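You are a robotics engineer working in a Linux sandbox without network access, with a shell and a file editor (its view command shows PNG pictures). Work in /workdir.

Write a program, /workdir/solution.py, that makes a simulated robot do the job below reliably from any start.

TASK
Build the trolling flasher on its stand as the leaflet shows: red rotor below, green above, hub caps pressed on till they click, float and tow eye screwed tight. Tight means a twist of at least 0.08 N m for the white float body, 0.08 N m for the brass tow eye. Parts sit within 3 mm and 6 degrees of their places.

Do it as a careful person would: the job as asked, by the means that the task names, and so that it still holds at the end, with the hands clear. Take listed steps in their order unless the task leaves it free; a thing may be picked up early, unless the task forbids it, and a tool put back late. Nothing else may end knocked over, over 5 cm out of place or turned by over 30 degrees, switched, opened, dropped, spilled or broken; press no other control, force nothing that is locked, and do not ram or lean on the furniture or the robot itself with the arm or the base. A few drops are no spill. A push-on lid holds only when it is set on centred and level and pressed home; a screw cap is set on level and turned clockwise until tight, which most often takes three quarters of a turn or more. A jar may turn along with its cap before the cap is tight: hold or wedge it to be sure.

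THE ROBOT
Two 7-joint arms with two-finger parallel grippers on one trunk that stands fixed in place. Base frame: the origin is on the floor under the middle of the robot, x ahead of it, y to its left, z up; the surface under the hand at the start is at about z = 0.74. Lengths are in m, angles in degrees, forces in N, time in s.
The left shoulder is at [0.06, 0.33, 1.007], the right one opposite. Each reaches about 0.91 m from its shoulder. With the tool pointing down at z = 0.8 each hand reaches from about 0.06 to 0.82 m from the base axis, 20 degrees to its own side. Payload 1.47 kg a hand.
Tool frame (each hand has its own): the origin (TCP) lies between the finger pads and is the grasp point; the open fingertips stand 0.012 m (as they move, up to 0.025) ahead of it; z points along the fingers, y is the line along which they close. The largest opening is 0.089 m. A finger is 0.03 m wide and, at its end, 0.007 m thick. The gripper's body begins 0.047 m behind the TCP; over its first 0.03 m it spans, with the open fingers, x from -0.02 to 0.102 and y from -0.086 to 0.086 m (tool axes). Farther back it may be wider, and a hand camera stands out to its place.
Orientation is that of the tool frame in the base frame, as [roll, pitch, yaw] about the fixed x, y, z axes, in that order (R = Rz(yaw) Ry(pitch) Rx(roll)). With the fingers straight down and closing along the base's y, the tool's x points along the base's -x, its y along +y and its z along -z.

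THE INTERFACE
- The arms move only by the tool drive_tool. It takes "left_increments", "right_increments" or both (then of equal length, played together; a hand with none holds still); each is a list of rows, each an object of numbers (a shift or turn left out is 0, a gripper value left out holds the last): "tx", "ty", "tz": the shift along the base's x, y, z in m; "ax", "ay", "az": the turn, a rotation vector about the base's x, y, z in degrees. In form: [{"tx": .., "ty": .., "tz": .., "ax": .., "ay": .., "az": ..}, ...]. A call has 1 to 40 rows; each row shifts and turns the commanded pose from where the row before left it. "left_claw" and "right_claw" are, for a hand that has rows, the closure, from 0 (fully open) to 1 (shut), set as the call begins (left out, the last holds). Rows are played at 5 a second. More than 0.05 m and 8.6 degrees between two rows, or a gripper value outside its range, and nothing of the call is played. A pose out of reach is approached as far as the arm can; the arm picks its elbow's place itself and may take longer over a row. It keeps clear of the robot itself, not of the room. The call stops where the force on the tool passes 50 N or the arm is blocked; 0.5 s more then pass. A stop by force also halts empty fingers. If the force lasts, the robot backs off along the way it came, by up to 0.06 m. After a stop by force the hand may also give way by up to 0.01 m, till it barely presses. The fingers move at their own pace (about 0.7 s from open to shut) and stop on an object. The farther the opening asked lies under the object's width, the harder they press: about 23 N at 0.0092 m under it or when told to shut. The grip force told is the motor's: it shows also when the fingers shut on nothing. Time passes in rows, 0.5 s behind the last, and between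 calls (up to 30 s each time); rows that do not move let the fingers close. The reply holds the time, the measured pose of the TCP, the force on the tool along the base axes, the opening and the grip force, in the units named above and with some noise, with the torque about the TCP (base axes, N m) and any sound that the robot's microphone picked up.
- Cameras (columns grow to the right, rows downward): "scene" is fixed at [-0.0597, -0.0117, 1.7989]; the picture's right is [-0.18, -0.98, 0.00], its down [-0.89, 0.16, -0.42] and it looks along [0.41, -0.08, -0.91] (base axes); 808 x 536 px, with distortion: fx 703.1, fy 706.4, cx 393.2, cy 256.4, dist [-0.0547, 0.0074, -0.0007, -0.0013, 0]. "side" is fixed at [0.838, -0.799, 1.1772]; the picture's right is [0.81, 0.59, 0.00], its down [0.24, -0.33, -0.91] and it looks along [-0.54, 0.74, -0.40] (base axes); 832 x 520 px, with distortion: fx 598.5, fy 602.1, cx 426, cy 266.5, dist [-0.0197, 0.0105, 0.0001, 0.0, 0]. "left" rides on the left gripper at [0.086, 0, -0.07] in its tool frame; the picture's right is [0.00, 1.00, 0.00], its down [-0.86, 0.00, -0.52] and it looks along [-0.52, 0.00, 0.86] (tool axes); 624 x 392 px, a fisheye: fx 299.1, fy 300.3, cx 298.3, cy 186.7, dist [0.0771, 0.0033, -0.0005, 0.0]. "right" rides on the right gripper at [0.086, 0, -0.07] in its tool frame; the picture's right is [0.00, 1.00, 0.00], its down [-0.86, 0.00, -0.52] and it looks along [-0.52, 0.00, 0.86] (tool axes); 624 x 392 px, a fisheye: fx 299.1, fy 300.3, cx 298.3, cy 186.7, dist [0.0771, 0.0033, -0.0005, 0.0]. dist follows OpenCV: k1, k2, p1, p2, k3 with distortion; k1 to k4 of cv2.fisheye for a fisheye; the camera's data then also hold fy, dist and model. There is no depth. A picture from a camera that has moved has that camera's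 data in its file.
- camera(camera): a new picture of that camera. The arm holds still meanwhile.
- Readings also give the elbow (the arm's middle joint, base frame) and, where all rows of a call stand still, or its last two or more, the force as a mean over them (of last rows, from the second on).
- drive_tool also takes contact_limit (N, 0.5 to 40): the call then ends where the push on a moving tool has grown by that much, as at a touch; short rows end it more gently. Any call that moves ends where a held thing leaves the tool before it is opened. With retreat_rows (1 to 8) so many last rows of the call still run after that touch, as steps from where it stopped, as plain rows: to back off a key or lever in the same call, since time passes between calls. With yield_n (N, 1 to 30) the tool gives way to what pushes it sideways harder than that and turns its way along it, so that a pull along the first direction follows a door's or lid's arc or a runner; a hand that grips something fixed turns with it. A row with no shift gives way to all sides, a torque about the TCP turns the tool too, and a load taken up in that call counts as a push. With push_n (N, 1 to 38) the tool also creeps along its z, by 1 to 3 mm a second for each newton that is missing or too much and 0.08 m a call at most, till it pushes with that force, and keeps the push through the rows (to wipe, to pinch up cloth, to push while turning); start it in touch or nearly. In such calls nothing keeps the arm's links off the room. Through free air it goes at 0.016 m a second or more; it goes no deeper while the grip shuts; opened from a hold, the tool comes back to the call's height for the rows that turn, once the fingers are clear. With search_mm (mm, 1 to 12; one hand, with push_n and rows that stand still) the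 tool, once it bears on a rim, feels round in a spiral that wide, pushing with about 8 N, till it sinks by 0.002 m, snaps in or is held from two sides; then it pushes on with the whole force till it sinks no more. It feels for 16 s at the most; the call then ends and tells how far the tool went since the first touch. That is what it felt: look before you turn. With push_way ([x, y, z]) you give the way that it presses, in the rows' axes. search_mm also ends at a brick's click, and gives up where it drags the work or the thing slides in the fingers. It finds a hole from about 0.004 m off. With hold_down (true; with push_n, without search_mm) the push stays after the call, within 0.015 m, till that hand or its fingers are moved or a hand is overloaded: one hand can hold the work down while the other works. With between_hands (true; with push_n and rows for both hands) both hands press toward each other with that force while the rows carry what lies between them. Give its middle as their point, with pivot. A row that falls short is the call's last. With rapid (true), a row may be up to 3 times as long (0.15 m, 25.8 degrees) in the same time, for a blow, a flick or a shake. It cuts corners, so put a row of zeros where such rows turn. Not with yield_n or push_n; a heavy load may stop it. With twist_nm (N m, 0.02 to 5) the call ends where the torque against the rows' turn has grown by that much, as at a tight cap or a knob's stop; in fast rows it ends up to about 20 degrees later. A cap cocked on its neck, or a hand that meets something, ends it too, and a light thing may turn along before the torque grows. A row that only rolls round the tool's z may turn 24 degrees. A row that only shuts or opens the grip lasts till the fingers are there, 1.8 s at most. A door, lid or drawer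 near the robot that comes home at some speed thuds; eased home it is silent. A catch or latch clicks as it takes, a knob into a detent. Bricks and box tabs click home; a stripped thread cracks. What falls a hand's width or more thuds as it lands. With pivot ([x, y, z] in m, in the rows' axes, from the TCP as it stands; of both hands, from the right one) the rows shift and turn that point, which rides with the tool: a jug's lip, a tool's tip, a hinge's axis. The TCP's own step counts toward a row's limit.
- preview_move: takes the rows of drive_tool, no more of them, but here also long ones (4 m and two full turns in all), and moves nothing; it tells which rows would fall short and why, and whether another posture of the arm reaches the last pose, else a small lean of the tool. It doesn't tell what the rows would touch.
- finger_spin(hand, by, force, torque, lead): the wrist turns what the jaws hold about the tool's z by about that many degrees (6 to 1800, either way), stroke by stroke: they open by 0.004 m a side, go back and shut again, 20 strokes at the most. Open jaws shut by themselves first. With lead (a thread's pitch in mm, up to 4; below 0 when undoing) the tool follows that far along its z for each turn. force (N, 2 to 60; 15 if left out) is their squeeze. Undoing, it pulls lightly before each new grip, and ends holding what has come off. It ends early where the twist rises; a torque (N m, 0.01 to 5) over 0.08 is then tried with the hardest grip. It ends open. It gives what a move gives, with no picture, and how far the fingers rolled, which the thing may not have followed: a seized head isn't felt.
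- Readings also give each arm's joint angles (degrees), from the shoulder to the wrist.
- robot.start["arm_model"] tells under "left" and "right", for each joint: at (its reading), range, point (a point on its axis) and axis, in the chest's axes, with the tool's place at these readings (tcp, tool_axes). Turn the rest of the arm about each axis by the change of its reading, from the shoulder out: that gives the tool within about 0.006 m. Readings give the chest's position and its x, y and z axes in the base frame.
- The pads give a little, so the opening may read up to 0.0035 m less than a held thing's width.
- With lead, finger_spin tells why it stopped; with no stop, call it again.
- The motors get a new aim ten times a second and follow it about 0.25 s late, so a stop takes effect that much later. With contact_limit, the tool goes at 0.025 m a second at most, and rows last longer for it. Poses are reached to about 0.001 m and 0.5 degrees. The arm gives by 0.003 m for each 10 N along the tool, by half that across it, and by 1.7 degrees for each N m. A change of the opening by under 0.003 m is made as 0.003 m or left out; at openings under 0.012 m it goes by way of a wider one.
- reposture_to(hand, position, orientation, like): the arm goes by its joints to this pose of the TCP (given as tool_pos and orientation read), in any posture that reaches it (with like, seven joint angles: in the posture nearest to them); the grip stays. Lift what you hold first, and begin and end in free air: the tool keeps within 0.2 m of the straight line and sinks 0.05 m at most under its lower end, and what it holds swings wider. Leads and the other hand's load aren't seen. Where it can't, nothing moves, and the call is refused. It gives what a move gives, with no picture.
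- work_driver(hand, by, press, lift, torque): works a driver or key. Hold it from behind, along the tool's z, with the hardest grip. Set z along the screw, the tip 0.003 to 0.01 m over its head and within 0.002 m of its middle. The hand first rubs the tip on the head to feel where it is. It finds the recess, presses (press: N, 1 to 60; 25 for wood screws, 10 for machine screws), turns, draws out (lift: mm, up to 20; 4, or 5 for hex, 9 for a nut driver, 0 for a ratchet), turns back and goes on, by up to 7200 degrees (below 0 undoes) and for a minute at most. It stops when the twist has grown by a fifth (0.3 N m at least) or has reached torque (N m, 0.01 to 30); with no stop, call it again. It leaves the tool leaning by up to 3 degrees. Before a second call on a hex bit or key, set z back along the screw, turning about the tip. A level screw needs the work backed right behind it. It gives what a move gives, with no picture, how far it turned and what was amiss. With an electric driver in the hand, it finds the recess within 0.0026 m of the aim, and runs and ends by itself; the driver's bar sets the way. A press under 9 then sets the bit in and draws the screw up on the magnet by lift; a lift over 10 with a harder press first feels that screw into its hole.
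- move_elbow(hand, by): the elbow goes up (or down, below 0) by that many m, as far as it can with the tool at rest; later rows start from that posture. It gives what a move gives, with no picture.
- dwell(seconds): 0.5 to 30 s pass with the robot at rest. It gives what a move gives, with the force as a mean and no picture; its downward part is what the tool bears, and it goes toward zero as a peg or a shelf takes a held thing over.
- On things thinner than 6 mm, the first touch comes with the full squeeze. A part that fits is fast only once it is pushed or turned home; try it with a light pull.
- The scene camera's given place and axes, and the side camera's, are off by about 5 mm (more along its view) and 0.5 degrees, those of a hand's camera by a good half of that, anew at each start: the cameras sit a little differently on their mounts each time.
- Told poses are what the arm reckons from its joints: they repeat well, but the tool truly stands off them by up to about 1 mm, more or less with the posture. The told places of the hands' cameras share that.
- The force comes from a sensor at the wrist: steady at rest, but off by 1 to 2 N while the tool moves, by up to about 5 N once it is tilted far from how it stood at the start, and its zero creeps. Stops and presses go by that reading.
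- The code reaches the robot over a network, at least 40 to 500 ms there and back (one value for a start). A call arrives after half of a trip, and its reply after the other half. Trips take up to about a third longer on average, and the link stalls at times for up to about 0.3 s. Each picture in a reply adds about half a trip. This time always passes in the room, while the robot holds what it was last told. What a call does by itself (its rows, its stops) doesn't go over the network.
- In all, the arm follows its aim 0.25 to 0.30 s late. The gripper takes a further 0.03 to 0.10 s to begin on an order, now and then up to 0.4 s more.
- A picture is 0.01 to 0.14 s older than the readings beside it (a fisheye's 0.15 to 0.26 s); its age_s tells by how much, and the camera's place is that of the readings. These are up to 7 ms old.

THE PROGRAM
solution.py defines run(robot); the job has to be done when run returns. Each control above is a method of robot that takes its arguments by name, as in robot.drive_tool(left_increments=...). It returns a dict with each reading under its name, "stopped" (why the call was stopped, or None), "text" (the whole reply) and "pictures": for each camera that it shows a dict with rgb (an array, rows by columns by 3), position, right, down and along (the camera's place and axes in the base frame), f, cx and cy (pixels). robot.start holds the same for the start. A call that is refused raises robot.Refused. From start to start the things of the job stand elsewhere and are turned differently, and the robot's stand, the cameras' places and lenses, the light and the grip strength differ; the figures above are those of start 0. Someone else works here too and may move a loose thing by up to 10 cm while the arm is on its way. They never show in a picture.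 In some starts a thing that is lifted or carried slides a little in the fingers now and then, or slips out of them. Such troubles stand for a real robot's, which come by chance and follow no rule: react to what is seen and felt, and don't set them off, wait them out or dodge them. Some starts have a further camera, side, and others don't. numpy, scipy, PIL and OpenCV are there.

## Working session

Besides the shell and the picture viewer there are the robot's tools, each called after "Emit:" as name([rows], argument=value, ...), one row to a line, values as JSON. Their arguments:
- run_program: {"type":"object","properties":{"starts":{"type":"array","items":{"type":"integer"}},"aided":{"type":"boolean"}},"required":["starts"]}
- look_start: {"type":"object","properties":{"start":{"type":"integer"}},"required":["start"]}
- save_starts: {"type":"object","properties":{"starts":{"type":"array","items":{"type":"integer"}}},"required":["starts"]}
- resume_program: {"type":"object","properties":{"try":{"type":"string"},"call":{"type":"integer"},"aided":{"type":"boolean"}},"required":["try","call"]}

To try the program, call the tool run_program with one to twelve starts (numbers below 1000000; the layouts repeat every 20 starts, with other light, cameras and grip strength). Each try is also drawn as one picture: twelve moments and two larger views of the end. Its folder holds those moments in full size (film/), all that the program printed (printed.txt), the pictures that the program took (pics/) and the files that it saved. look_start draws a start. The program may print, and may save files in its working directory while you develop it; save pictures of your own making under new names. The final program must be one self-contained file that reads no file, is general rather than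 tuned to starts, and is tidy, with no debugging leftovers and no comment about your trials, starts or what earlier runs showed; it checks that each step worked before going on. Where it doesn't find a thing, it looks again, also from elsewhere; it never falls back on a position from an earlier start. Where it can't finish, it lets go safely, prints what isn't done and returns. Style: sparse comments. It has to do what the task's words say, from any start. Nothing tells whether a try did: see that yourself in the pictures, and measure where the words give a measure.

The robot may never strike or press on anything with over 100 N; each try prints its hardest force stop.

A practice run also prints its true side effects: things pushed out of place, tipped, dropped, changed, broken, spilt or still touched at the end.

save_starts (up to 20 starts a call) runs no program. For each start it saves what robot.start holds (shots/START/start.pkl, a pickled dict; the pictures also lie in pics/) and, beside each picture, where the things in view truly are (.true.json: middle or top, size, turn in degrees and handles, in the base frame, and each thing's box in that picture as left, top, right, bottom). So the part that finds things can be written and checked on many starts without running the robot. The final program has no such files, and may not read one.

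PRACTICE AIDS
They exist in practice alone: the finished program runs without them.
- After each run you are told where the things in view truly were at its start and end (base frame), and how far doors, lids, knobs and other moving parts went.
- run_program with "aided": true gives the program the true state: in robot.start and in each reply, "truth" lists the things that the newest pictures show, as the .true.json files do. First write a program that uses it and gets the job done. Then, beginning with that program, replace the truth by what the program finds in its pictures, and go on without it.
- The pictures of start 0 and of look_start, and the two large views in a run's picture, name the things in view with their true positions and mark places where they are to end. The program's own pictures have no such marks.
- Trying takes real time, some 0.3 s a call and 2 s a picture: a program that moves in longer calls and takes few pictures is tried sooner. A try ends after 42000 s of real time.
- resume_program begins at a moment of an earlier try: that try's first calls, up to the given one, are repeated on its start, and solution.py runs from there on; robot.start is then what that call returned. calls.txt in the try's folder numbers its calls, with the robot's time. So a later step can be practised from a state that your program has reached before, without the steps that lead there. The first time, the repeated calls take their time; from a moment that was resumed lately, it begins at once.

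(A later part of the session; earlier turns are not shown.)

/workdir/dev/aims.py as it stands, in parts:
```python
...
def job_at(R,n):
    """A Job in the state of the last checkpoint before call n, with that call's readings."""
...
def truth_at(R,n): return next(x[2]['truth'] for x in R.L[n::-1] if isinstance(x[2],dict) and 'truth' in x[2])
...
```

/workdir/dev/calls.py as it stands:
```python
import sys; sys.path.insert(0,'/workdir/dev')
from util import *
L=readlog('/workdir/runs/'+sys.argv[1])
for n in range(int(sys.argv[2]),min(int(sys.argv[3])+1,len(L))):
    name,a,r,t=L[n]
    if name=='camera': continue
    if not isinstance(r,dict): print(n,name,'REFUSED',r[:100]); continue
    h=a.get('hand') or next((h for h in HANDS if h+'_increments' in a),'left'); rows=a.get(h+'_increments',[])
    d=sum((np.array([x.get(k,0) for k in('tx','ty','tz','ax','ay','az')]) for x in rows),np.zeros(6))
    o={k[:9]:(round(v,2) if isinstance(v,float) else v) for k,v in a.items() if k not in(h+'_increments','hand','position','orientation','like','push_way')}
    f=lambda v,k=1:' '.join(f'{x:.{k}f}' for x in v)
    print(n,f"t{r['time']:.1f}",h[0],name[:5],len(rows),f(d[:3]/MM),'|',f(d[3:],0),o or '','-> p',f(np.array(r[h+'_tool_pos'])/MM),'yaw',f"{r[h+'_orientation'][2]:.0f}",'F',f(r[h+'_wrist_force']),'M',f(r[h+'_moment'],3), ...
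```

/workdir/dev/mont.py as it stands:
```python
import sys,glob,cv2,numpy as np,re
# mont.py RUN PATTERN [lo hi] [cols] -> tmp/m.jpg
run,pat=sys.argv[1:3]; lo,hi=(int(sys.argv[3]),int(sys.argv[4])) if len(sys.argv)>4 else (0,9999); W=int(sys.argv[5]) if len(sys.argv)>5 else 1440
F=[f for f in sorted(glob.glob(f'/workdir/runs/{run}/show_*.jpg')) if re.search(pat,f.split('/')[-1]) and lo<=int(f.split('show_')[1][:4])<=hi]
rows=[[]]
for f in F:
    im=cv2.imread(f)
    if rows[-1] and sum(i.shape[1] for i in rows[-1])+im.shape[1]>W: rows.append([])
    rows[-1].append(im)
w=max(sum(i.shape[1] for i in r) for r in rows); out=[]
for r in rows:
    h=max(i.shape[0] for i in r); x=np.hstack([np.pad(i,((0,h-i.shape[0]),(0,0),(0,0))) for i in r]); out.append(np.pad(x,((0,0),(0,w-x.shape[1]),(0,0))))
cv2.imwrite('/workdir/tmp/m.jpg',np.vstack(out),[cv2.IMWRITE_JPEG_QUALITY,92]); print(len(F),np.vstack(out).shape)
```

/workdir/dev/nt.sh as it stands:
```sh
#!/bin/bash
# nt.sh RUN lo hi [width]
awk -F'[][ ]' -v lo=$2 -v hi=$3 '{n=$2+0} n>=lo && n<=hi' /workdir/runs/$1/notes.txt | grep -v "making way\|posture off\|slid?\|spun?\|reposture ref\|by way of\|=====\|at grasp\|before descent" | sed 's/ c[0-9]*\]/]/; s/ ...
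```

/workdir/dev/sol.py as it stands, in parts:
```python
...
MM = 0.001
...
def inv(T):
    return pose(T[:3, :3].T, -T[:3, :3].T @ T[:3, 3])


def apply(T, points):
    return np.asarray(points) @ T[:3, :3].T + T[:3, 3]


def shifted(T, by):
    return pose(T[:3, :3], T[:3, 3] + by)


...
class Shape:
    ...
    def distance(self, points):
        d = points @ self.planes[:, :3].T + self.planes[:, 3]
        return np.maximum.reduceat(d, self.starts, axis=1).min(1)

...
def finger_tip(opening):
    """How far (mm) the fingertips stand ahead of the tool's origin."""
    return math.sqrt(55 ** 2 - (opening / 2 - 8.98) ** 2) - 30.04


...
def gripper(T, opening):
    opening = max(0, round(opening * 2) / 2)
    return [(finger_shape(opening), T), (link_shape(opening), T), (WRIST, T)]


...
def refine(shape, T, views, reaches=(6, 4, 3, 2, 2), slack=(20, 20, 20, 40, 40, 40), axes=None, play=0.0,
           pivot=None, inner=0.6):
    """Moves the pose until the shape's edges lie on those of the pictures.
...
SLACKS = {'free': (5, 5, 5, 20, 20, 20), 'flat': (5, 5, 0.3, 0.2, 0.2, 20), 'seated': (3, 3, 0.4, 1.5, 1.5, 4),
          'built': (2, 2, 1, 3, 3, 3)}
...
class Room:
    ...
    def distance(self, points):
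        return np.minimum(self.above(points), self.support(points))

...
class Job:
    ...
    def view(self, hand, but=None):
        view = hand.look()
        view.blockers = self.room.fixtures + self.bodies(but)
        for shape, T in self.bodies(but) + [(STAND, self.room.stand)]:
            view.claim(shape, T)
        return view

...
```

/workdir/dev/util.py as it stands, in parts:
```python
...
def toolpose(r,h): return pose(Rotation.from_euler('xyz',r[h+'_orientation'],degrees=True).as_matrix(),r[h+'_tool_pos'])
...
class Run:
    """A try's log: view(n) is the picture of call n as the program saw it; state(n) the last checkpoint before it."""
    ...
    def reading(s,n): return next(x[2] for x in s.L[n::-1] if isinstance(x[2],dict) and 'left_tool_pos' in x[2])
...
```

```bash
cd /workdir; dev/nt.sh 013_start8 301 470 150 | grep -v "^\[[0-9]* t[0-9]*\] \(grip\|last look\|sight\)" | cut -c1-150
```

```text
[306 t510] survey [0.45 0.08] 86.56 [('red cap', [460, 457, 754], 0, 1946), ('red vane', [363, 184, 748], 73, 981), ('green hub', [359, -289, 754], 15
[310 t531] examined red vane free 1000.78 moved [ 0.89 -1.03 -0.89] tilt 72.66 73.79 0.97 0.55
[310 t531] plan 6.11 left width 1 q 1.05 lean 46.42 pass model
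[316 t544] shut 1.2 of 1 [ 0.1 0.1 -0.2] 23.8
[317 t545] hand over 2.09 width 12 q 1.31 at [0.44 0.31 0.82]
[325 t557] shut 12.0 of 12 [0.2 0.1 0.1] 27.9
[335 t577] down [ 0.1 -0.39 0.58] [ 0.6 -0.2 2.8]
[339 t579] on tower red vane [-0.15 -0.62 0.37] [-1.35 0.67 -0.1 ] 0.96 0.72
[343 t586] examined red cap flat 1481.42 moved [-0.26 -0.93 0.4 ] tilt 0.13 0.05 0.93 0.61
[343 t586] plan 1.89 left width 17.4 q 1.89 lean 0.05 set model
[348 t595] shut 18.0 of 17.4 [-0.5 0.4 -0.6] 28.6
[358 t614] stopped left stopped in row 7 : touch
[358 t614] down [ 0.74 0.26 18.87] [-0.5 0.3 -0.7]
[360 t617] stopped left stopped in row 7 : touch
[360 t617] down [-0.02 1.26 18.78] [-0.5 0.6 -0.2]
[362 t622] stopped left stopped in row 13 : touch
[362 t622] down [ 0.81 -1.33 1.56] [-0.4 0.5 0.1]
[363 t626] heard snap
[363 t626] stopped left stopped in row 15 : touch
[363 t626] pressed 22 [448.75 82.62 852.75] snap
[367 t628] on tower red cap [ 0.31 -0.54 1.09] [0.61 0.04 0.66] 0.99 0.56
[373 t638] examined float free 1009.39 moved [-0.08 -1.58 -0.2 ] tilt 98.56 98.43 0.9 0.7
[373 t638] plan 3.7 right width 5 q 0.35 lean 11.6 pass model
[378 t650] shut 4.8 of 5 [-2.4 -0.5 1.7] 26.2
[379 t651] hand over 0.63 width 5 q 0.63 at [ 0.58 -0.11 0.81]
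[388 t667] shut 4.8 of 5 [0.8 0.4 0. ] 25.9
[400 t687] stopped left stopped in row 7 : touch
[400 t687] down [1.13 0.67 6.4 ] [-0.3 0. -0.7]
[403 t694] pulled 90.0 -2.3
[408 t711] stroke 3.7 90.0 -0.0 [-1. -0.4 2.4] 4.8 [447.78 82. 962.82]
[412 t728] stroke 3.2 90.0 0.01 [-0.3 -0.1 2.4] 4.8 [447.28 82.3 963.12]
[416 t744] stroke 2.7 90.0 0.02 [-0.5 -0.6 2.3] 4.8 [447.98 82. 963.52]
[420 t762] stroke 2.2 90.0 0.01 [-0.1 -0.6 2. ] 4.8 [447.98 81.9 962.82]
[424 t775] stroke 1.7 90.0 0.01 [-0.1 0. 2. ] 4.8 [447.88 81.7 963.52]
[428 t791] stroke 1.2 90.0 0.01 [ 0. -0.3 1.7] 4.8 [448.08 81.9 963.12]
[432 t809] stroke 0.7 90.0 0.02 [ 0.4 -0.3 2.3] 4.8 [447.48 81.8 963.12]
[436 t826] stopped left stopped in row 31 : the torque grew by the amount asked [ 0. -0.1 -0.4] [-0.06 0.04 -0.01]
[436 t826] stroke 0.2 87.42 0.0 [ 0. -0.1 -0.4] 4.5 [447.98 82.1 963.52]
[437 t828] stroke 0.2 90.0 0.03 [-0.1 -0.1 4. ] 4.5 [448.68 81.3 963.52]
[441 t830] on tower float [ 0.1 -1.14 0.39] [-0.35 0.36 -4.62] 0.85 0.77
[441 t830] wrench left 0.45 [ 17.93 11.11 0.96 121.78 33.66 60.12 54.94] [25.6 27.85 0.63 94.79 10.89 85.46 19.17]
[448 t845] shut 30.0 of 30 [ 0.2 0.1 -0.1] 28.0
[450 t848] stopped left stopped in row 3 : the torque grew by the amount asked [ 1. -0.6 -0.6] [-0.03 0.03 -0.06]
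[450 t848] stroke 5 -21.75 -0.05 [ 1. -0.6 -0.6] 30.0 [454.32 91.3 873.51]
[451 t850] stroke 5 -16.75 0.14 [-0.1 0.1 4.9] 30.0 [455.02 90.8 873.31]
[460 t861] examined bead flat 312.12 moved [ 0.64 -0.48 0.15] tilt 0.02 0.02 1.0 0.62
[460 t861] plan 1.9 left width 14.8 q 1.53 lean 0.02 set model
[465 t871] shut 14.4 of 14.8 [ 0. 0.3 -0.5] 28.4
```

```bash
cd /workdir; dev/nt.sh 013_start8 570 2000 150 | grep -v "^\[[0-9]* t[0-9]*\] \(grip\|sight\)" | cut -c1-150
```

```text
[572 t1036] shut 12.0 of 12 [ 0.2 -0.8 0.4] 28.0
[583 t1058] down [-0.08 0.25 0.22] [-0.2 -1. 3.5]
[587 t1060] on tower green vane [ 0. -0.01 0.11] [ 1.23 -0.05 -0.19] 0.98 0.69
[593 t1068] examined green vane free 1045.68 moved [ 4.32 -0.88 0.81] tilt 73.02 73.19 0.96 0.58
[593 t1068] no plan
[593 t1068] plan 1.49 right width 23.87 q 1.49 lean 0.0 move rough
[595 t1073] last look [-1.05 -0.73 -1.11] 0.11 0.98 0.69
[598 t1079] shut 12.9 of 23.87 [ 0.7 -0.5 4.6] 27.8
[601 t1085] stopped right stopped in row 11 : the force on the tool passed its limit at 50 N (the readings are from after the stop); the commanded pos
[601 t1085] SETBACK Lost the green vane slipped out of the fingers
[629 t1117] survey [0.45 0.08] 86.56 [('green cap', [459, -174, 754], 0, 2041), ('green vane', [432, -337, 747], 73, 1010), ('bead', [497, 360, 758], 
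[633 t1128] examined green vane free 828.75 moved [ 0.1 -0.87 1.51] tilt 72.92 73.36 0.98 0.45
[633 t1128] plan 7.25 right width 1 q 1.36 lean 46.79 pass model
[637 t1134] last look [ 0.26 -0.66 0.49] 0.24 0.99 0.54
[639 t1139] stopped right stopped in row 10 : touch
[640 t1140] SETBACK Lost the fingers missed the green vane
[668 t1171] survey [0.45 0.08] 86.56 [('green cap', [458, -174, 754], 0, 2015), ('green vane', [432, -338, 747], 73, 913), ('bead', [497, 360, 758], 0
[672 t1185] examined green vane free 1159.91 moved [ 0.71 -0.26 1.62] tilt 72.82 73.71 0.99 0.67
[672 t1185] plan 7.59 right width 1 q 1.16 lean 46.48 pass model
[675 t1190] last look [-0.55 -0.22 -0.14] 0.54 0.98 0.64
[678 t1196] shut 1.2 of 1 [ 0.2 -1.3 2.1] 23.9
[679 t1197] stopped right stopped in row 1 : the held thing left the tool [ 0.1 -1.3 0.1] [ 0.12 -0.01 -0.04]
[679 t1197] SETBACK Lost the green vane slipped out of the fingers
[706 t1226] survey [0.45 0.08] 86.56 [('green cap', [458, -174, 754], 0, 1903), ('green vane', [438, -337, 745], 73, 914), ('bead', [497, 360, 758], 0
[710 t1239] examined green vane free 819.25 moved [ 0.34 -0.72 2.86] tilt 72.79 73.33 0.98 0.39
[710 t1239] plan 8.53 right width 8 q 2.73 lean 3.99 pass model
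[712 t1242] last look [ 0.15 -0.26 0.42] 0.06 0.99 0.74
[715 t1248] shut 8.1 of 8 [-0.2 -1. 0.1] 28.2
[716 t1249] hand over 2.04 width 12 q 1.38 at [ 0.52 -0.15 0.81]
[717 t1252] stopped right stopped : the held thing left the tool [-0.2 -0.8 -0.3] [ 0.09 -0.01 -0.01]
[717 t1252] SETBACK Lost the green vane slipped out of the fingers
[745 t1282] survey [0.45 0.08] 86.56 [('green cap', [459, -174, 754], 0, 2037), ('green vane', [457, -314, 748], 73, 1100), ('bead', [497, 361, 758], 
[749 t1293] examined green vane free 1071.79 moved [ 0.15 -0.78 1.02] tilt 73.09 73.87 0.99 0.71
[749 t1293] plan 8.21 right width 1 q 1.05 lean 46.31 pass model
[752 t1298] last look [-0.24 -0.29 -0.57] 0.34 0.97 0.62
[755 t1304] shut 1.2 of 1 [-0.5 -1.7 0.4] 23.9
[756 t1304] hand over 2.28 width 12 q 1.38 at [ 0.44 -0.16 0.81]
[765 t1321] shut 12.0 of 12 [ 0.4 -0.1 -0.3] 28.0
[780 t1353] down [ 0.12 -0.7 0.57] [0. 0.3 2.4]
[784 t1355] on tower green vane [1.33 0.18 0.49] [-0.05 -0.69 -0.08] 0.95 0.69
[789 t1362] examined green cap flat 1674.52 moved [ 0.73 -1.05 0.36] tilt 0.02 0.26 0.98 0.36
[789 t1362] plan 1.89 right width 17.4 q 1.89 lean 0.26 set model
[791 t1367] last look [-0.59 -0.47 1.11] 0.07 0.96 0.81
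[794 t1372] shut 16.8 of 17.4 [-0.3 -0.7 -0.4] 28.1
[805 t1390] down [-0.21 -1.03 1.23] [-0.1 -1.3 4.2]
[806 t1395] heard snap
[806 t1395] stopped right stopped in row 22 : touch
[806 t1395] pressed 22 [450.4 83.72 946.25] snap
[808 t1398] glide off [ 3.66 1.84 -0.17] [-0.1 -0.7 -1.1]
[811 t1398] on tower green cap [ 0.82 -0.62 0.47] [ 0.98 1.07 -2.62] 0.99 0.61
[815 t1405] examined bead flat 194.38 moved [-0.68 -0.5 0.03] tilt 0.02 0.01 0.76 0.61
[815 t1405] plan 1.95 left width 14.8 q 1.53 lean 0.01 set model
[817 t1410] last look [ 0.11 -0.1 -0.1 ] 0.0 0.77 0.63
[820 t1416] shut 14.1 of 14.8 [ 0.3 0.3 -0.7] 27.5
[831 t1437] stopped left stopped in row 11 : touch
[831 t1437] down [ 0.44 -0.25 13.82] [ 0.5 -0.5 -0.7]
[835 t1439] on tower bead [-0.93 -0.94 0.33] [ -2.22 0.92 -11.17] 0.97 0.6
[839 t1445] examined eye free 518.0 moved [-1.83 -1.11 3.29] tilt 124.9 122.68 0.92 0.49
[839 t1445] plan 5.93 right width 14.0 q 2.11 lean 18.97 pass model
[842 t1451] last look [-0.63 0.4 0.09] 0.41 0.84 0.68
[845 t1458] shut 13.2 of 14.0 [-0.1 -1.1 0.1] 27.8
[846 t1458] hand over 0.84 width 4.0 q 0.4 at [ 0.43 -0.16 0.87]
[856 t1477] shut 3.9 of 4.0 [ 0.9 0.1 -1.1] 25.9
[870 t1500] stopped left stopped in row 8 : touch
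[870 t1500] down [ 0.83 -0. 4.27] [ 1.1 -0.2 -0.7]
[873 t1506] pulled 90.0 -3.7
[878 t1520] stroke 5.5 90.0 0.0 [0.6 0. 1.9] 3.9 [448.65 82.22 992.26]
[882 t1534] stroke 5.0 90.0 0.01 [ 0.1 -0.1 2.2] 3.9 [449.95 82.12 992.26]
[886 t1549] stroke 4.5 90.0 0.01 [ 0.5 -0.4 1.7] 3.9 [449.35 81.82 992.86]
[890 t1565] stroke 4.0 90.0 0.01 [ 0.3 -0.8 2.1] 3.9 [449.35 82.42 992.46]
[894 t1580] stroke 3.5 90.0 0.02 [ 0.9 -0.9 1.8] 3.9 [449.35 82.22 992.36]
[898 t1596] stroke 3.0 90.0 0.01 [ 0.3 -0.6 2.1] 3.9 [449.65 82.22 993.06]
[901 t1601] Traceback (most recent call last):
```

```bash
cd /workdir; export OMP_NUM_THREADS=1; python dev/calls.py 013_start8 594 602; python dev/calls.py 013_start8 636 640;  python dev/calls.py 013_start8 676 679; python dev/calls.py 013_start8 713 717; python dev/calls.py 013_start8 400 412; python dev/calls.py 013_start8 432 453; python dev/mont.py 013_start8 "green_vane|last_look" 590 760
```

```text
594 t1073.4 r repos 0 0.0 0.0 0.0 | 0 0 0  -> p 563.2 -75.6 833.8 yaw 90 F -0.2 -0.7 0.2 M 0.100 -0.040 0.000 o 88.8 
596 t1074.9 r drive 2 -0.6 -0.4 0.6 | 0 -0 0 {'right_cla': 0.63} -> p 562.1 -75.4 833.5 yaw 90 F 0.0 -0.9 0.0 M 0.120 -0.010 0.010 o 32.7 
597 t1077.8 r drive 11 0.0 0.1 -51.1 | 0 0 0 {'contact_l': 5} -> p 562.5 -76.0 782.6 yaw 90 F 0.2 -0.8 0.1 M 0.110 0.020 0.010 o 32.7 
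598 t1079.1 r drive 1 0.0 0.0 0.0 | 0 0 0 {'right_cla': 1.0} -> p 563.7 -75.4 787.1 yaw 90 F 0.7 -0.5 4.6 M 0.140 -0.020 0.000 o 12.9 
599 t1080.1 r drive 1 0.0 0.0 22.0 | 0 0 0  -> p 563.1 -75.7 805.6 yaw 90 F 0.5 -0.6 0.5 M 0.100 0.050 0.010 o 12.3 
600 t1082.3 r repos 0 0.0 0.0 0.0 | 0 0 0  -> p 418.3 -383.5 801.7 yaw -3 F 0.3 -0.8 0.2 M 0.120 0.040 0.010 o 12.3 
601 t1085.1 r drive 11 0.0 0.0 -31.0 | 0 0 0 {'contact_l': 3} -> p 418.7 -382.3 775.2 yaw -3 F -0.1 -0.5 0.2 M 0.060 -0.040 0.000 o 0.0 STOP
602 t1087.2 l repos 0 0.0 0.0 0.0 | 0 0 0  -> p 399.3 166.0 979.6 yaw 0 F 0.1 0.2 -0.7 M -0.080 0.010 0.000 o 88.8 
636 t1134.3 r repos 0 0.0 0.0 0.0 | 0 0 0  -> p 501.1 -301.5 807.7 yaw 162 F -0.1 -1.2 0.0 M 0.100 -0.020 -0.020 o 45.3 
638 t1136.5 r drive 2 0.4 -0.5 -0.4 | -0 0 -0 {'right_cla': 0.89} -> p 502.0 -300.7 806.6 yaw 162 F -0.1 -1.1 -0.5 M 0.050 -0.010 -0.010 o 10.5 
639 t1139.3 r drive 10 -9.2 -34.7 -33.6 | 0 0 -0 {'contact_l': 5} -> p 493.9 -330.6 778.5 yaw 162 F -0.4 -1.2 0.2 M 0.080 -0.040 0.000 o 10.5 STOP
640 t1140.4 r drive 2 7.9 29.6 28.6 | 0 0 -0  -> p 501.8 -300.2 807.4 yaw 162 F -0.6 -1.3 -0.5 M 0.070 -0.060 0.030 o 10.5 
676 t1191.9 r drive 2 0.3 0.8 -0.9 | -0 0 -0 {'right_cla': 0.89} -> p 473.1 -290.6 804.3 yaw -18 F -0.3 -1.0 -0.3 M 0.050 -0.040 0.000 o 8.7 
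677 t1194.6 r drive 10 -9.0 -35.4 -34.1 | -0 -0 -0 {'contact_l': 5} -> p 463.5 -325.6 770.1 yaw -18 F -0.1 -1.2 0.0 M 0.100 -0.030 -0.010 o 8.7 
678 t1195.7 r drive 1 0.0 0.0 0.0 | 0 0 0 {'right_cla': 1.0} -> p 463.8 -325.5 771.3 yaw -18 F 0.2 -1.3 2.1 M 0.070 0.040 0.000 o 1.2 
679 t1196.9 r drive 1 0.0 0.0 22.0 | -0 -0 -0  -> p 463.7 -325.1 793.1 yaw -18 F 0.1 -1.3 0.1 M 0.120 -0.010 -0.040 o 0.0 STOP
713 t1243.9 r drive 2 -0.1 -0.4 -1.1 | 0 -0 0 {'right_cla': 0.81} -> p 440.9 -311.1 817.2 yaw 72 F -0.1 -1.0 0.0 M 0.140 -0.020 0.020 o 16.8 
714 t1246.8 r drive 10 2.5 -2.3 -48.9 | -0 -0 -0 {'contact_l': 5} -> p 444.3 -313.2 768.9 yaw 72 F -0.2 -1.0 0.1 M 0.130 -0.040 0.020 o 16.8 
715 t1248.3 r drive 1 0.0 0.0 0.0 | 0 0 0 {'right_cla': 1.0} -> p 444.3 -313.1 769.0 yaw 72 F -0.2 -1.0 0.1 M 0.130 -0.050 0.020 o 8.1 
716 t1249.2 r drive 1 0.0 0.0 22.0 | -0 0 0  -> p 443.3 -313.7 790.6 yaw 72 F -0.3 -0.7 -0.5 M 0.090 -0.060 0.010 o 8.1 
717 t1252.3 r repos 0 0.0 0.0 0.0 | 0 0 0  -> p 458.6 -270.7 802.3 yaw 5 F -0.2 -0.8 -0.3 M 0.090 -0.010 -0.010 o 0.0 STOP
400 t687.3 l drive 8 0.1 0.0 -12.3 | 0 0 0 {'contact_l': 6} -> p 447.6 83.3 963.8 yaw -3 F -0.3 0.0 -0.7 M -0.050 -0.020 0.000 o 4.8 STOP
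401 t688.6 l drive 3 0.0 0.0 0.0 | 0 0 0  -> p 447.6 83.3 963.8 yaw -3 F -0.2 0.0 -1.0 M -0.020 0.010 0.000 o 4.8 
402 t691.6 l drive 12 -0.6 -0.8 -1.6 | 1 0 -90 {'twist_nm': 0.1} -> p 446.4 82.3 961.0 yaw -93 F -0.3 0.4 -2.8 M 0.000 0.040 0.000 o 4.8 
403 t693.7 l drive 7 0.0 0.0 5.5 | 0 0 0  -> p 446.5 82.3 967.0 yaw -93 F -0.3 0.2 -3.3 M -0.040 0.000 0.000 o 4.8 
404 t694.6 l drive 1 0.0 0.0 -5.5 | 0 0 0  -> p 446.5 82.3 961.2 yaw -93 F 0.0 0.3 -3.2 M -0.030 0.060 0.000 o 4.8 
405 t695.8 l drive 1 0.0 0.0 0.0 | 0 0 0 {'left_claw': 0.83} -> p 446.6 82.2 962.2 yaw -93 F -0.6 0.3 -0.6 M -0.050 -0.070 -0.010 o 14.7 
406 t698.6 l drive 11 -0.2 2.3 1.6 | -2 -1 180 {'rapid': True} -> p 446.3 84.5 963.8 yaw 86 F -0.3 0.6 -0.8 M -0.090 -0.040 0.000 o 14.7 
407 t699.7 l drive 1 0.0 0.0 0.0 | 0 0 0 {'left_claw': 1.0} -> p 446.3 84.5 963.8 yaw 86 F -0.2 0.5 -0.8 M -0.090 -0.040 0.000 o 4.8 
408 t711.0 l drive 33 0.1 -2.4 -1.5 | 2 1 -180 {'twist_nm': 0.06} -> p 446.2 82.1 963.0 yaw -94 F -1.0 -0.4 2.4 M -0.050 -0.070 0.000 o 4.8 
409 t712.1 l drive 1 0.0 0.0 0.0 | 0 0 0 {'left_claw': 0.83} -> p 446.4 82.0 961.9 yaw -93 F -0.1 0.2 -0.3 M -0.040 -0.010 -0.010 o 14.7 
410 t715.2 l drive 12 -0.0 2.5 1.9 | -1 -0 180 {'rapid': True} -> p 446.3 84.5 963.9 yaw 86 F -0.4 0.0 -0.4 M 0.010 -0.060 0.000 o 14.7 
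411 t716.5 l drive 1 0.0 0.0 0.0 | 0 0 0 {'left_claw': 1.0} -> p 446.3 84.6 963.8 yaw 86 F -0.4 0.1 -0.2 M -0.010 -0.060 -0.010 o 4.8 
412 t727.9 l drive 33 0.1 -2.4 -1.5 | 2 1 -180 {'twist_nm': 0.06} -> p 445.7 82.4 963.3 yaw -94 F -0.3 -0.1 2.4 M -0.080 -0.050 0.010 o 4.8 
432 t809.2 l drive 33 0.1 -2.4 -1.5 | 2 1 -180 {'twist_nm': 0.06} -> p 445.9 81.9 963.3 yaw -94 F 0.4 -0.3 2.3 M 0.010 0.090 0.000 o 4.8 
433 t810.3 l drive 1 0.0 0.0 0.0 | 0 0 0 {'left_claw': 0.83} -> p 445.7 82.0 962.4 yaw -94 F 0.5 0.2 -0.8 M -0.030 0.080 0.000 o 14.7 
434 t813.4 l drive 12 0.7 2.5 1.4 | -1 -1 180 {'rapid': True} -> p 446.7 85.2 963.5 yaw 87 F 0.0 0.0 -0.6 M -0.010 0.010 -0.010 o 14.7 
435 t814.5 l drive 1 0.0 0.0 0.0 | 0 0 0 {'left_claw': 1.0} -> p 446.8 85.2 963.7 yaw 86 F 0.1 0.1 -0.4 M -0.010 0.020 0.000 o 4.8 
436 t826.2 l drive 33 0.1 -2.4 -1.5 | 2 1 -180 {'twist_nm': 0.06} -> p 446.4 82.2 963.7 yaw -91 F 0.0 -0.1 -0.4 M -0.060 0.040 -0.010 o 4.5 STOP
437 t827.6 l drive 4 0.0 -0.1 -2.9 | 0 0 -3  -> p 447.1 81.4 963.7 yaw -93 F -0.1 -0.1 4.0 M -0.030 0.100 0.020 o 4.5 
438 t829.2 l drive 1 0.0 0.0 0.0 | 0 0 0 {'left_claw': 0.83} -> p 446.9 81.3 963.5 yaw -93 F 0.1 -0.1 -0.9 M 0.020 0.030 0.000 o 14.7 
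439 t830.3 l drive 2 -0.3 -0.1 35.0 | 0 0 0  -> p 446.0 81.8 995.6 yaw -93 F 0.2 0.3 -0.6 M -0.050 0.040 0.000 o 14.7 
442 t835.5 r repos 0 0.0 0.0 0.0 | 0 0 0  -> p 419.1 -379.9 969.6 yaw -0 F 0.5 0.4 0.5 M -0.050 0.090 -0.020 o 88.8 
443 t838.7 l repos 0 0.0 0.0 0.0 | 0 0 0  -> p 466.6 113.2 985.0 yaw 57 F 0.5 0.5 -0.7 M -0.080 0.050 -0.030 o 14.7 
444 t840.0 l drive 3 0.0 0.0 -70.0 | 0 0 0  -> p 466.6 112.4 915.2 yaw 57 F -0.2 0.1 -1.0 M -0.030 -0.020 0.010 o 14.7 
446 t841.6 l drive 2 -0.6 -0.2 0.0 | 0 0 0 {'left_claw': 0.56} -> p 466.6 112.5 915.7 yaw 57 F 0.3 0.2 -0.7 M -0.040 0.030 -0.010 o 38.7 
447 t844.3 l drive 10 -13.5 -20.4 -42.4 | 0 0 0 {'contact_l': 5} -> p 452.0 92.6 873.2 yaw 57 F 0.2 0.2 -0.5 M -0.030 0.010 -0.020 o 38.7 
448 t845.4 l drive 1 0.0 0.0 0.0 | 0 0 0 {'left_claw': 1.0} -> p 452.1 92.6 873.5 yaw 57 F 0.2 0.1 -0.1 M -0.050 0.030 -0.020 o 30.0 
449 t846.7 l drive 3 0.0 0.0 0.0 | 0 0 0  -> p 452.1 92.6 873.5 yaw 57 F 0.4 0.2 0.2 M -0.060 0.040 -0.020 o 30.0 
450 t848.0 l drive 14 4.5 -7.9 -0.9 | -0 0 -60 {'twist_nm': 0.06} -> p 453.4 91.7 873.5 yaw 48 F 1.0 -0.6 -0.6 M -0.030 0.030 -0.060 o 30.0 STOP
451 t849.5 l drive 4 0.5 -0.4 -3.0 | -0 -0 -5  -> p 454.1 91.2 873.3 yaw 44 F -0.1 0.1 4.9 M -0.020 0.260 0.120 o 30.0 
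452 t851.0 l drive 1 0.0 0.0 0.0 | 0 0 0 {'left_claw': 0.55} -> p 454.1 91.2 873.3 yaw 44 F 0.2 0.4 -1.2 M -0.090 0.050 0.020 o 39.6 
453 t851.9 l drive 1 0.0 0.0 20.0 | 0 0 0  -> p 453.1 91.6 890.5 yaw 44 F 0.1 0.3 -1.0 M -0.060 0.040 0.020 o 39.6 
10 (1500, 900, 3)
```

View /workdir/tmp/m.jpg

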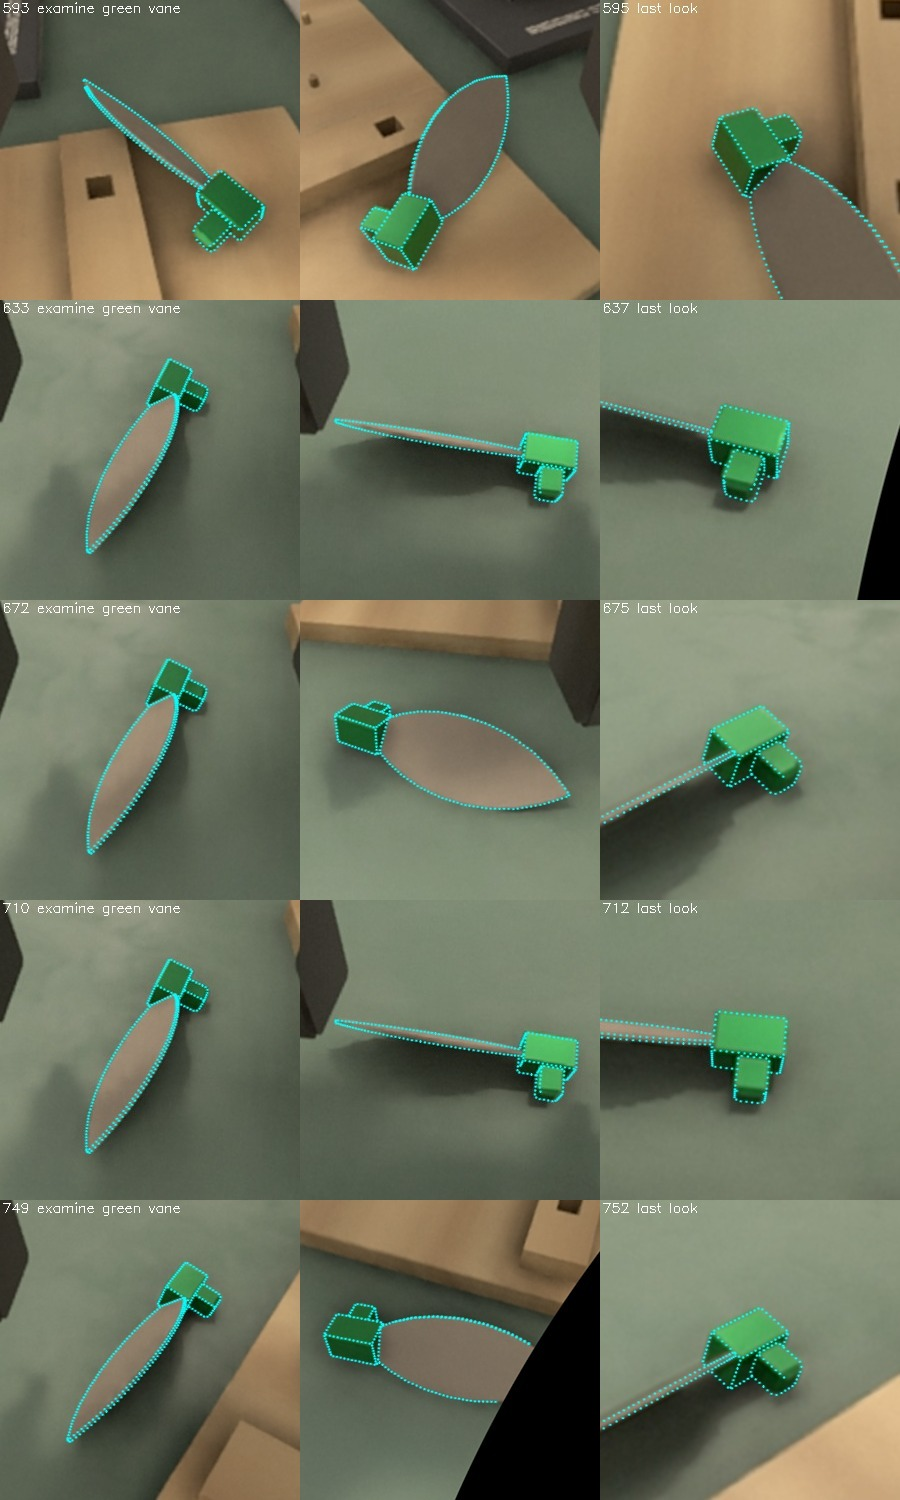

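```bash
cd /workdir; export OMP_NUM_THREADS=1; cat > tmp/g1.py <<'E'
import sys; sys.path[:0]=['/workdir/dev']
from aims import *
R=Run('013_start8')
def gv(n):
    return [(t['name'],t['centre'],t.get('turn'),t.get('size')) for t in truth_at(R,n) if 'green leaf' in t['name'] and t['centre'][2]<0.8]
for n in (593,595,629,633,637,668,675,706,712,745,752): print(n,gv(n))
print(R.L[601][2]['text'][:900])
print(R.L[639][2]['text'][:500])
print(R.L[679][2]['text'][:500])
for n0,cams,ns in ((629,(632,633,637),(639,)),(668,(671,672,675),(677,678)),(745,(748,749,752),(754,755))):
    job=job_at(R,n0); print([ (c,R.L[c][0]) for c in range(n0,ns[-1])  if R.L[c][0]=='camera'])
    V=[R.view(c) for c in range(n0+1,ns[0]) if R.L[c][0]=='camera']
    th=[t for t in job.loose if t.kind.name=='green vane'][0]
    T,off=refine(th.shape,th.T,V[::-1],(5,3,2,2),SLACKS['free'],play=0.8); T=shifted(T,off[0]); print('offsets',off/MM,'lowest',apply(T,th.shape.vertices)[:,2].min())
    for n in ns:
        r=R.reading(n); tool=shifted(toolpose(r,'right'),job.hands[1].bias); o=r['right_opening']/MM
        P=apply(inv(tool)@T,th.shape.cloud)/MM; tip=finger_tip(o); I=(abs(P[:,0])<15)&(P[:,2]<tip+3)
        print(n,'o',o,'tip',tip,'in pads: x',P[I,0].min(),P[I,0].max(),'y',P[I,1].min(),P[I,1].max(),'z',P[I,2].min()) if I.any() else print(n,'none',P[abs(P[:,0])<15,2].min(),tip)
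        print('  room',[round(job.room.distance(apply(S,s.cloud)).min()/MM,1) for s,S in gripper(tool,o)], 'axes',tool[:3,:3].T.round(2).tolist())
E
python tmp/g1.py
```

```text
593 [('green leaf vane', [0.544, -0.042, 0.762], None, [0.089, 0.027, 0.024])]
595 [('green leaf vane', [0.544, -0.042, 0.762], None, [0.089, 0.027, 0.024])]
629 [('green leaf vane', [0.467, -0.347, 0.75], None, [0.089, 0.027, 0.024])]
633 [('green leaf vane', [0.467, -0.347, 0.75], None, [0.089, 0.027, 0.024])]
637 [('green leaf vane', [0.467, -0.347, 0.75], None, [0.089, 0.027, 0.024])]
668 [('green leaf vane', [0.467, -0.347, 0.75], None, [0.089, 0.027, 0.024])]
675 [('green leaf vane', [0.467, -0.347, 0.75], None, [0.089, 0.027, 0.024])]
706 [('green leaf vane', [0.473, -0.346, 0.75], None, [0.089, 0.027, 0.024])]
712 [('green leaf vane', [0.473, -0.346, 0.75], None, [0.089, 0.027, 0.024])]
745 [('green leaf vane', [0.493, -0.31, 0.75], None, [0.089, 0.027, 0.024])]
752 [('green leaf vane', [0.493, -0.31, 0.75], None, [0.089, 0.027, 0.024])]
time: 1085.1
left_tool_pos: [0.4579, 0.1543, 0.9964]
left_orientation: [124.0, 30.9, -16.2]
left_wrist_force: [-0.1, 0.7, -1.1]
left_moment: [-0.16, 0.0, 0.07]
left_opening: 0.0888
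left_grasp_force: 0.1
left_joint angles: [-3.1, 16.2, 2.1, 105.1, 45.6, 101.1, -9.4]
left_elbow: [0.1918, 0.3351, 1.2741]
right_tool_pos: [0.4187, -0.3823, 0.7752]
right_orientation: [-179.9, 0.0, -3.1]
right_wrist_force: [-0.1, -0.5, 0.2]
right_moment: [0.06, -0.04, 0.0]
right_opening: 0.0
right_grasp_force: 22.5
right_joint angles: [-3.4, 3.1, -4.8, 151.2, 0.9, 25.8, -5.9]
right_elbow: [0.1281, -0.3381, 1.2968]
right joints allow a turn about the tool's z of: [180.0, -170.0]
chest position: [-0.0001, -0.0001, 1.007]
chest axes: [[1.0, 0.0, 0.0001], [0.0, 1.0, 0.0], [-0.0001, 0.0, 1.0]]
stops so far: 1, the hardest at 50 N
stopped in row 11 (right hand): the force on the tool passed its limit at 50 N (the rea
time: 1139.3
left_tool_pos: [0.534, 0.6174, 0.9401]
left_orientation: [179.9, -15.1, 0.1]
left_wrist_force: [0.0, 0.0, -0.8]
left_moment: [-0.04, -0.02, 0.0]
left_opening: 0.0888
left_grasp_force: 0.0
left_joint angles: [-35.9, 9.1, 2.2, 114.4, 11.5, 44.4, -41.0]
left_elbow: [0.1409, 0.3859, 1.2879]
right_tool_pos: [0.4939, -0.3306, 0.7785]
right_orientation: [-133.4, 3.7, 161.9]
right_wrist_force: [-0.4, -1.2, 0.2]
right_moment: [0.08, -0.04, 0.0]
right_opening: 0.0105
right_grasp_force: 0.1
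ri
time: 1196.9
left_tool_pos: [0.5186, 0.5406, 0.9401]
left_orientation: [-179.9, -15.0, 0.0]
left_wrist_force: [0.2, 0.5, -0.6]
left_moment: [-0.1, 0.02, -0.03]
left_opening: 0.0888
left_grasp_force: 0.0
left_joint angles: [-27.7, -0.4, 1.0, 126.3, 10.1, 40.9, -33.6]
left_elbow: [0.105, 0.353, 1.2999]
right_tool_pos: [0.4637, -0.3251, 0.7931]
right_orientation: [133.3, -3.9, -18.2]
right_wrist_force: [0.1, -1.3, 0.1]
right_moment: [0.12, -0.01, -0.04]
right_opening: 0.0
right_grasp_force: 22.6
ri
[(629, 'camera'), (631, 'camera'), (633, 'camera'), (637, 'camera')]
offsets [[ 0.324 -0.251  0.102]
 [-0.008  0.084 -0.154]
 [-0.311  0.148  0.08 ]] lowest 0.7398879020834717
639 o 10.5 tip 24.833373324409358 in pads: x -2.1000329169126655 14.385855670492226 y 0.06083892799974792 1.0727270619444105 z 23.859680288128054
  room [np.float64(12.2), np.float64(1.1), np.float64(59.9)] axes [[-0.95, 0.31, -0.06], [0.26, 0.64, -0.73], [-0.18, -0.7, -0.69]]
[(668, 'camera'), (670, 'camera'), (672, 'camera'), (675, 'camera')]
offsets [[-0.162 -0.037 -0.048]
 [ 0.396  0.282  0.154]
 [-0.221 -0.249 -0.054]] lowest 0.7402784734564201
677 o 8.7 tip 24.764772602392938 in pads: x -14.574738368958322 14.500173502594075 y 0.7735946120262368 1.9266917420609824 z 14.972723411667758
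  room [np.float64(4.1), np.float64(1.7), np.float64(62.2)] axes [[0.95, -0.31, 0.07], [-0.26, -0.63, 0.73], [-0.18, -0.71, -0.68]]
678 o 1.2 tip 24.317847639508315 in pads: x -14.911866953184191 14.825780223440596 y 0.09390365667659352 1.175069507497046 z 15.918759989750514
  room [np.float64(8.3), np.float64(2.9), np.float64(63.3)] axes [[0.95, -0.31, 0.07], [-0.26, -0.64, 0.73], [-0.18, -0.71, -0.68]]
[(745, 'camera'), (747, 'camera'), (749, 'camera'), (752, 'camera')]
offsets [[-0.023 -0.175 -0.219]
 [ 0.055  0.35   0.154]
 [-0.034 -0.195  0.09 ]] lowest 0.7400610600641518
754 o 8.1 tip 24.738600748832567 in pads: x -14.861699304137513 14.08617692875854 y -0.25083649930741825 0.8277526452100453 z 16.31433528571152
  room [np.float64(3.7), np.float64(3.9), np.float64(64.5)] axes [[1.0, 0.07, 0.07], [-0.01, -0.69, 0.73], [0.1, -0.72, -0.68]]
755 o 1.2 tip 24.317847639508315 in pads: x -14.737809767608775 14.210591016350229 y -0.6605145144567343 0.40194510180763426 z 16.030774486801782
  room [np.float64(6.3), np.float64(4.0), np.float64(64.5)] axes [[1.0, 0.07, 0.07], [-0.0, -0.69, 0.73], [0.1, -0.72, -0.68]]
```

```bash
cd /workdir; dev/nt.sh 013_start5 120 300 150 | grep -v "^\[[0-9]* t[0-9]*\] \(sight\)" | cut -c1-150; python dev/calls.py 013_start5 132 139;  python dev/calls.py 013_start5 243 249
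```

```text
[121 t193] on tower red vane [-0.4 0.14 -0.18] [-0.38 0.47 0.15] 0.98 0.68
[127 t202] examined red vane free 888.52 moved [-0.41 -0.48 0.69] tilt 72.14 73.72 0.93 0.69
[127 t202] plan 5.9 right width 1 q 1.06 lean 49.84 pass model
[132 t210] last look [ 0.28 -0.11 -0.2 ] 0.78 0.99 0.81
[135 t216] shut 1.2 of 1 [0.7 0. 1.3] 23.4
[136 t216] hand over 1.84 width 12 q 1.12 at [0.4 0.17 0.82]
[137 t218] SETBACK Lost the red vane slipped out of the fingers
[138 t219] stopped right stopped in row 1 : the held thing left the tool [0.6 0.2 0.1] [-0.04 0.1 -0.03]
[138 t219] SETBACK Lost the right arm was held up
[166 t249] survey [ 0.52 -0. ] 89.84 [('red cap', [440, 304, 754], 0, 1933), ('red vane', [454, 448, 748], 73, 958), ('red vane', [534, 470, 748], 73,
[170 t272] examined red vane free 1037.2 moved [ 0.2 0.09 -0.57] tilt 172.18 173.23 0.96 0.4
[170 t272] plan 6.34 left width 12 q 1.11 lean 21.17 pass model
[172 t281] last look [-0.78 -0.6 0.01] 0.44 0.99 0.76
[175 t286] shut 12.0 of 12 [0.1 0.1 0.1] 28.3
[176 t287] hand over 2.99 width 12 q 1.66 at [0.42 0.16 0.88]
[180 t294] grip left [-0.42 -0.09 -0.9 ] [ 0.39 1.15 -0.21] judge 0.94 0.63 opening 12.0
[183 t299] shut 12.0 of 12 [0.5 0.1 0.1] 28.3
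[194 t316] grip right [-0.08 -0.06 -1.48] [-0.84 -0.27 0.09] judge 0.9 0.78 opening 12.0
[196 t321] down [-0.37 -0.09 0.3 ] [-0.8 -0.7 4.1]
[200 t324] on tower red vane [-0.17 -0.08 -0.05] [-1.42 -0.12 -0.47] 0.95 0.8
[204 t330] examined red vane free 1219.05 moved [-1.23 -0.15 -0.49] tilt 73.33 72.67 0.98 0.71
[204 t330] plan 6.4 left width 1 q 1.05 lean 47.56 pass model
[207 t335] last look [-0.22 0.86 0.05] 1.23 0.92 0.63
[210 t340] shut 1.2 of 1 [ 0.2 -0.8 0.3] 23.4
[211 t341] hand over 2.1 width 12 q 1.31 at [0.44 0.22 0.82]
[218 t352] grip left [-0.91 0.31 0.21] [0.07 4.16 0.01] judge 0.9 0.61 opening 1.2
[221 t358] shut 12.0 of 12 [ 0.4 -0.2 0.5] 27.9
[229 t368] grip right [-1.33 -0.07 0.22] [ 1.32 0.08 -0.37] judge 0.94 0.69 opening 12.0
[231 t373] down [ 0.23 -1.37 0.63] [ 0.1 -0.2 3.1]
[235 t375] on tower red vane [-0.02 -0.18 0.77] [-0.58 -0.41 0.09] 0.96 0.74
[239 t380] examined red vane free 1328.99 moved [-1.84 -0.04 -1.44] tilt 72.71 74.86 0.97 0.71
[239 t380] plan 6.18 left width 1 q 1.05 lean 45.62 pass model
[242 t385] last look [0.15 1.38 0.38] 1.74 0.97 0.82
[245 t390] shut 1.2 of 1 [-0.3 -0.3 1.5] 23.7
[246 t391] hand over 2.16 width 12 q 1.38 at [0.55 0.23 0.81]
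[248 t395] heard thud
[248 t395] SETBACK Lost the red vane slipped out of the fingers
[275 t427] survey [ 0.52 -0. ] 89.84 [('red cap', [440, 304, 754], 0, 1852), ('red vane', [595, 498, 747], 90, 1225), ('green hub', [411, -350, 759], 
[279 t448] examined red vane free 568.86 moved [-1.14 0.12 0.13] tilt 90.47 90.89 0.86 0.67
[279 t448] plan 6.15 left width 8 q 2.09 lean 9.01 pass model
[281 t450] last look [ 0.46 0.17 -0.62] 0.16 0.98 0.84
[284 t456] shut 7.9 of 8 [-0.2 -0.4 0.2] 28.1
[285 t457] hand over 2.0 width 12 q 1.31 at [0.42 0.16 0.82]
[290 t465] grip left [-1.09 -0. 0.65] [0.19 1.37 0.4 ] judge 0.97 0.81 opening 7.9
[293 t471] shut 12.0 of 12 [ 0.3 -0.6 0.1] 28.1
133 t211.8 r drive 2 0.2 -0.5 -1.0 | 1 -0 0 {'right_cla': 0.91} -> p 462.8 92.7 801.8 yaw -24 F 0.3 -0.2 0.1 M 0.000 0.070 -0.020 o 7.7 
134 t214.4 r drive 10 23.0 30.9 -31.6 | -0 -0 -0 {'contact_l': 5} -> p 485.9 123.3 769.4 yaw -24 F 0.4 0.1 0.2 M -0.040 0.080 -0.030 o 7.7 
135 t215.5 r drive 1 0.0 0.0 0.0 | 0 0 0 {'right_cla': 1.0} -> p 486.0 123.2 769.9 yaw -24 F 0.7 0.0 1.3 M 0.000 0.130 -0.010 o 1.2 
136 t216.4 r drive 1 0.0 0.0 22.0 | -0 0 0  -> p 485.6 123.7 791.0 yaw -24 F 0.5 -0.1 0.3 M -0.040 0.100 -0.020 o 1.2 
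137 t217.8 r drive 2 -0.4 0.3 29.2 | -0 -0 0  -> p 485.7 123.8 820.6 yaw -24 F 0.6 0.0 0.0 M -0.010 0.090 -0.010 o 0.0 
138 t218.7 r drive 2 0.1 0.1 29.6 | 0 -0 -0  -> p 485.6 123.7 826.3 yaw -24 F 0.6 0.2 0.1 M -0.040 0.100 -0.030 o 0.0 STOP
139 t219.8 r drive 2 0.0 0.0 30.0 | 0 0 0  -> p 485.0 123.9 855.9 yaw -24 F 0.3 0.0 0.2 M -0.030 0.100 -0.020 o 0.0 
243 t386.2 l drive 2 1.0 -1.5 -0.9 | 2 1 -0 {'left_claw': 0.91} -> p 598.1 420.0 805.5 yaw 14 F -0.2 -0.7 0.7 M 0.020 -0.050 -0.050 o 6.7 
244 t389.1 l drive 11 -12.8 35.5 -34.8 | 0 0 0 {'contact_l': 5} -> p 584.4 456.4 769.8 yaw 14 F -0.1 -0.8 0.5 M 0.040 -0.030 -0.040 o 6.7 
245 t390.2 l drive 1 0.0 0.0 0.0 | 0 0 0 {'left_claw': 1.0} -> p 584.5 455.4 770.1 yaw 14 F -0.3 -0.3 1.5 M 0.060 0.040 -0.070 o 1.2 
246 t391.3 l drive 1 0.0 0.0 22.0 | 0 0 0  -> p 584.6 455.5 792.0 yaw 14 F -0.1 -0.7 0.3 M 0.040 -0.030 -0.040 o 1.2 
247 t393.0 r drive 1 0.0 0.0 0.0 | 0 0 0 {'right_cla': 0.0} -> p 517.2 13.9 880.4 yaw -94 F 0.2 0.0 -0.1 M 0.020 0.050 -0.010 o 88.8 
248 t395.0 l drive 6 19.2 -56.0 134.3 | -0 -0 0  -> p 603.9 400.3 926.2 yaw 14 F 0.0 -0.6 0.3 M 0.040 -0.010 -0.020 o 0.0 
249 t396.5 l drive 1 0.0 0.0 0.0 | 0 0 0 {'left_claw': 0.0} -> p 603.7 400.0 926.2 yaw 14 F -0.1 -0.6 0.4 M 0.030 -0.020 -0.030 o 88.8 
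```

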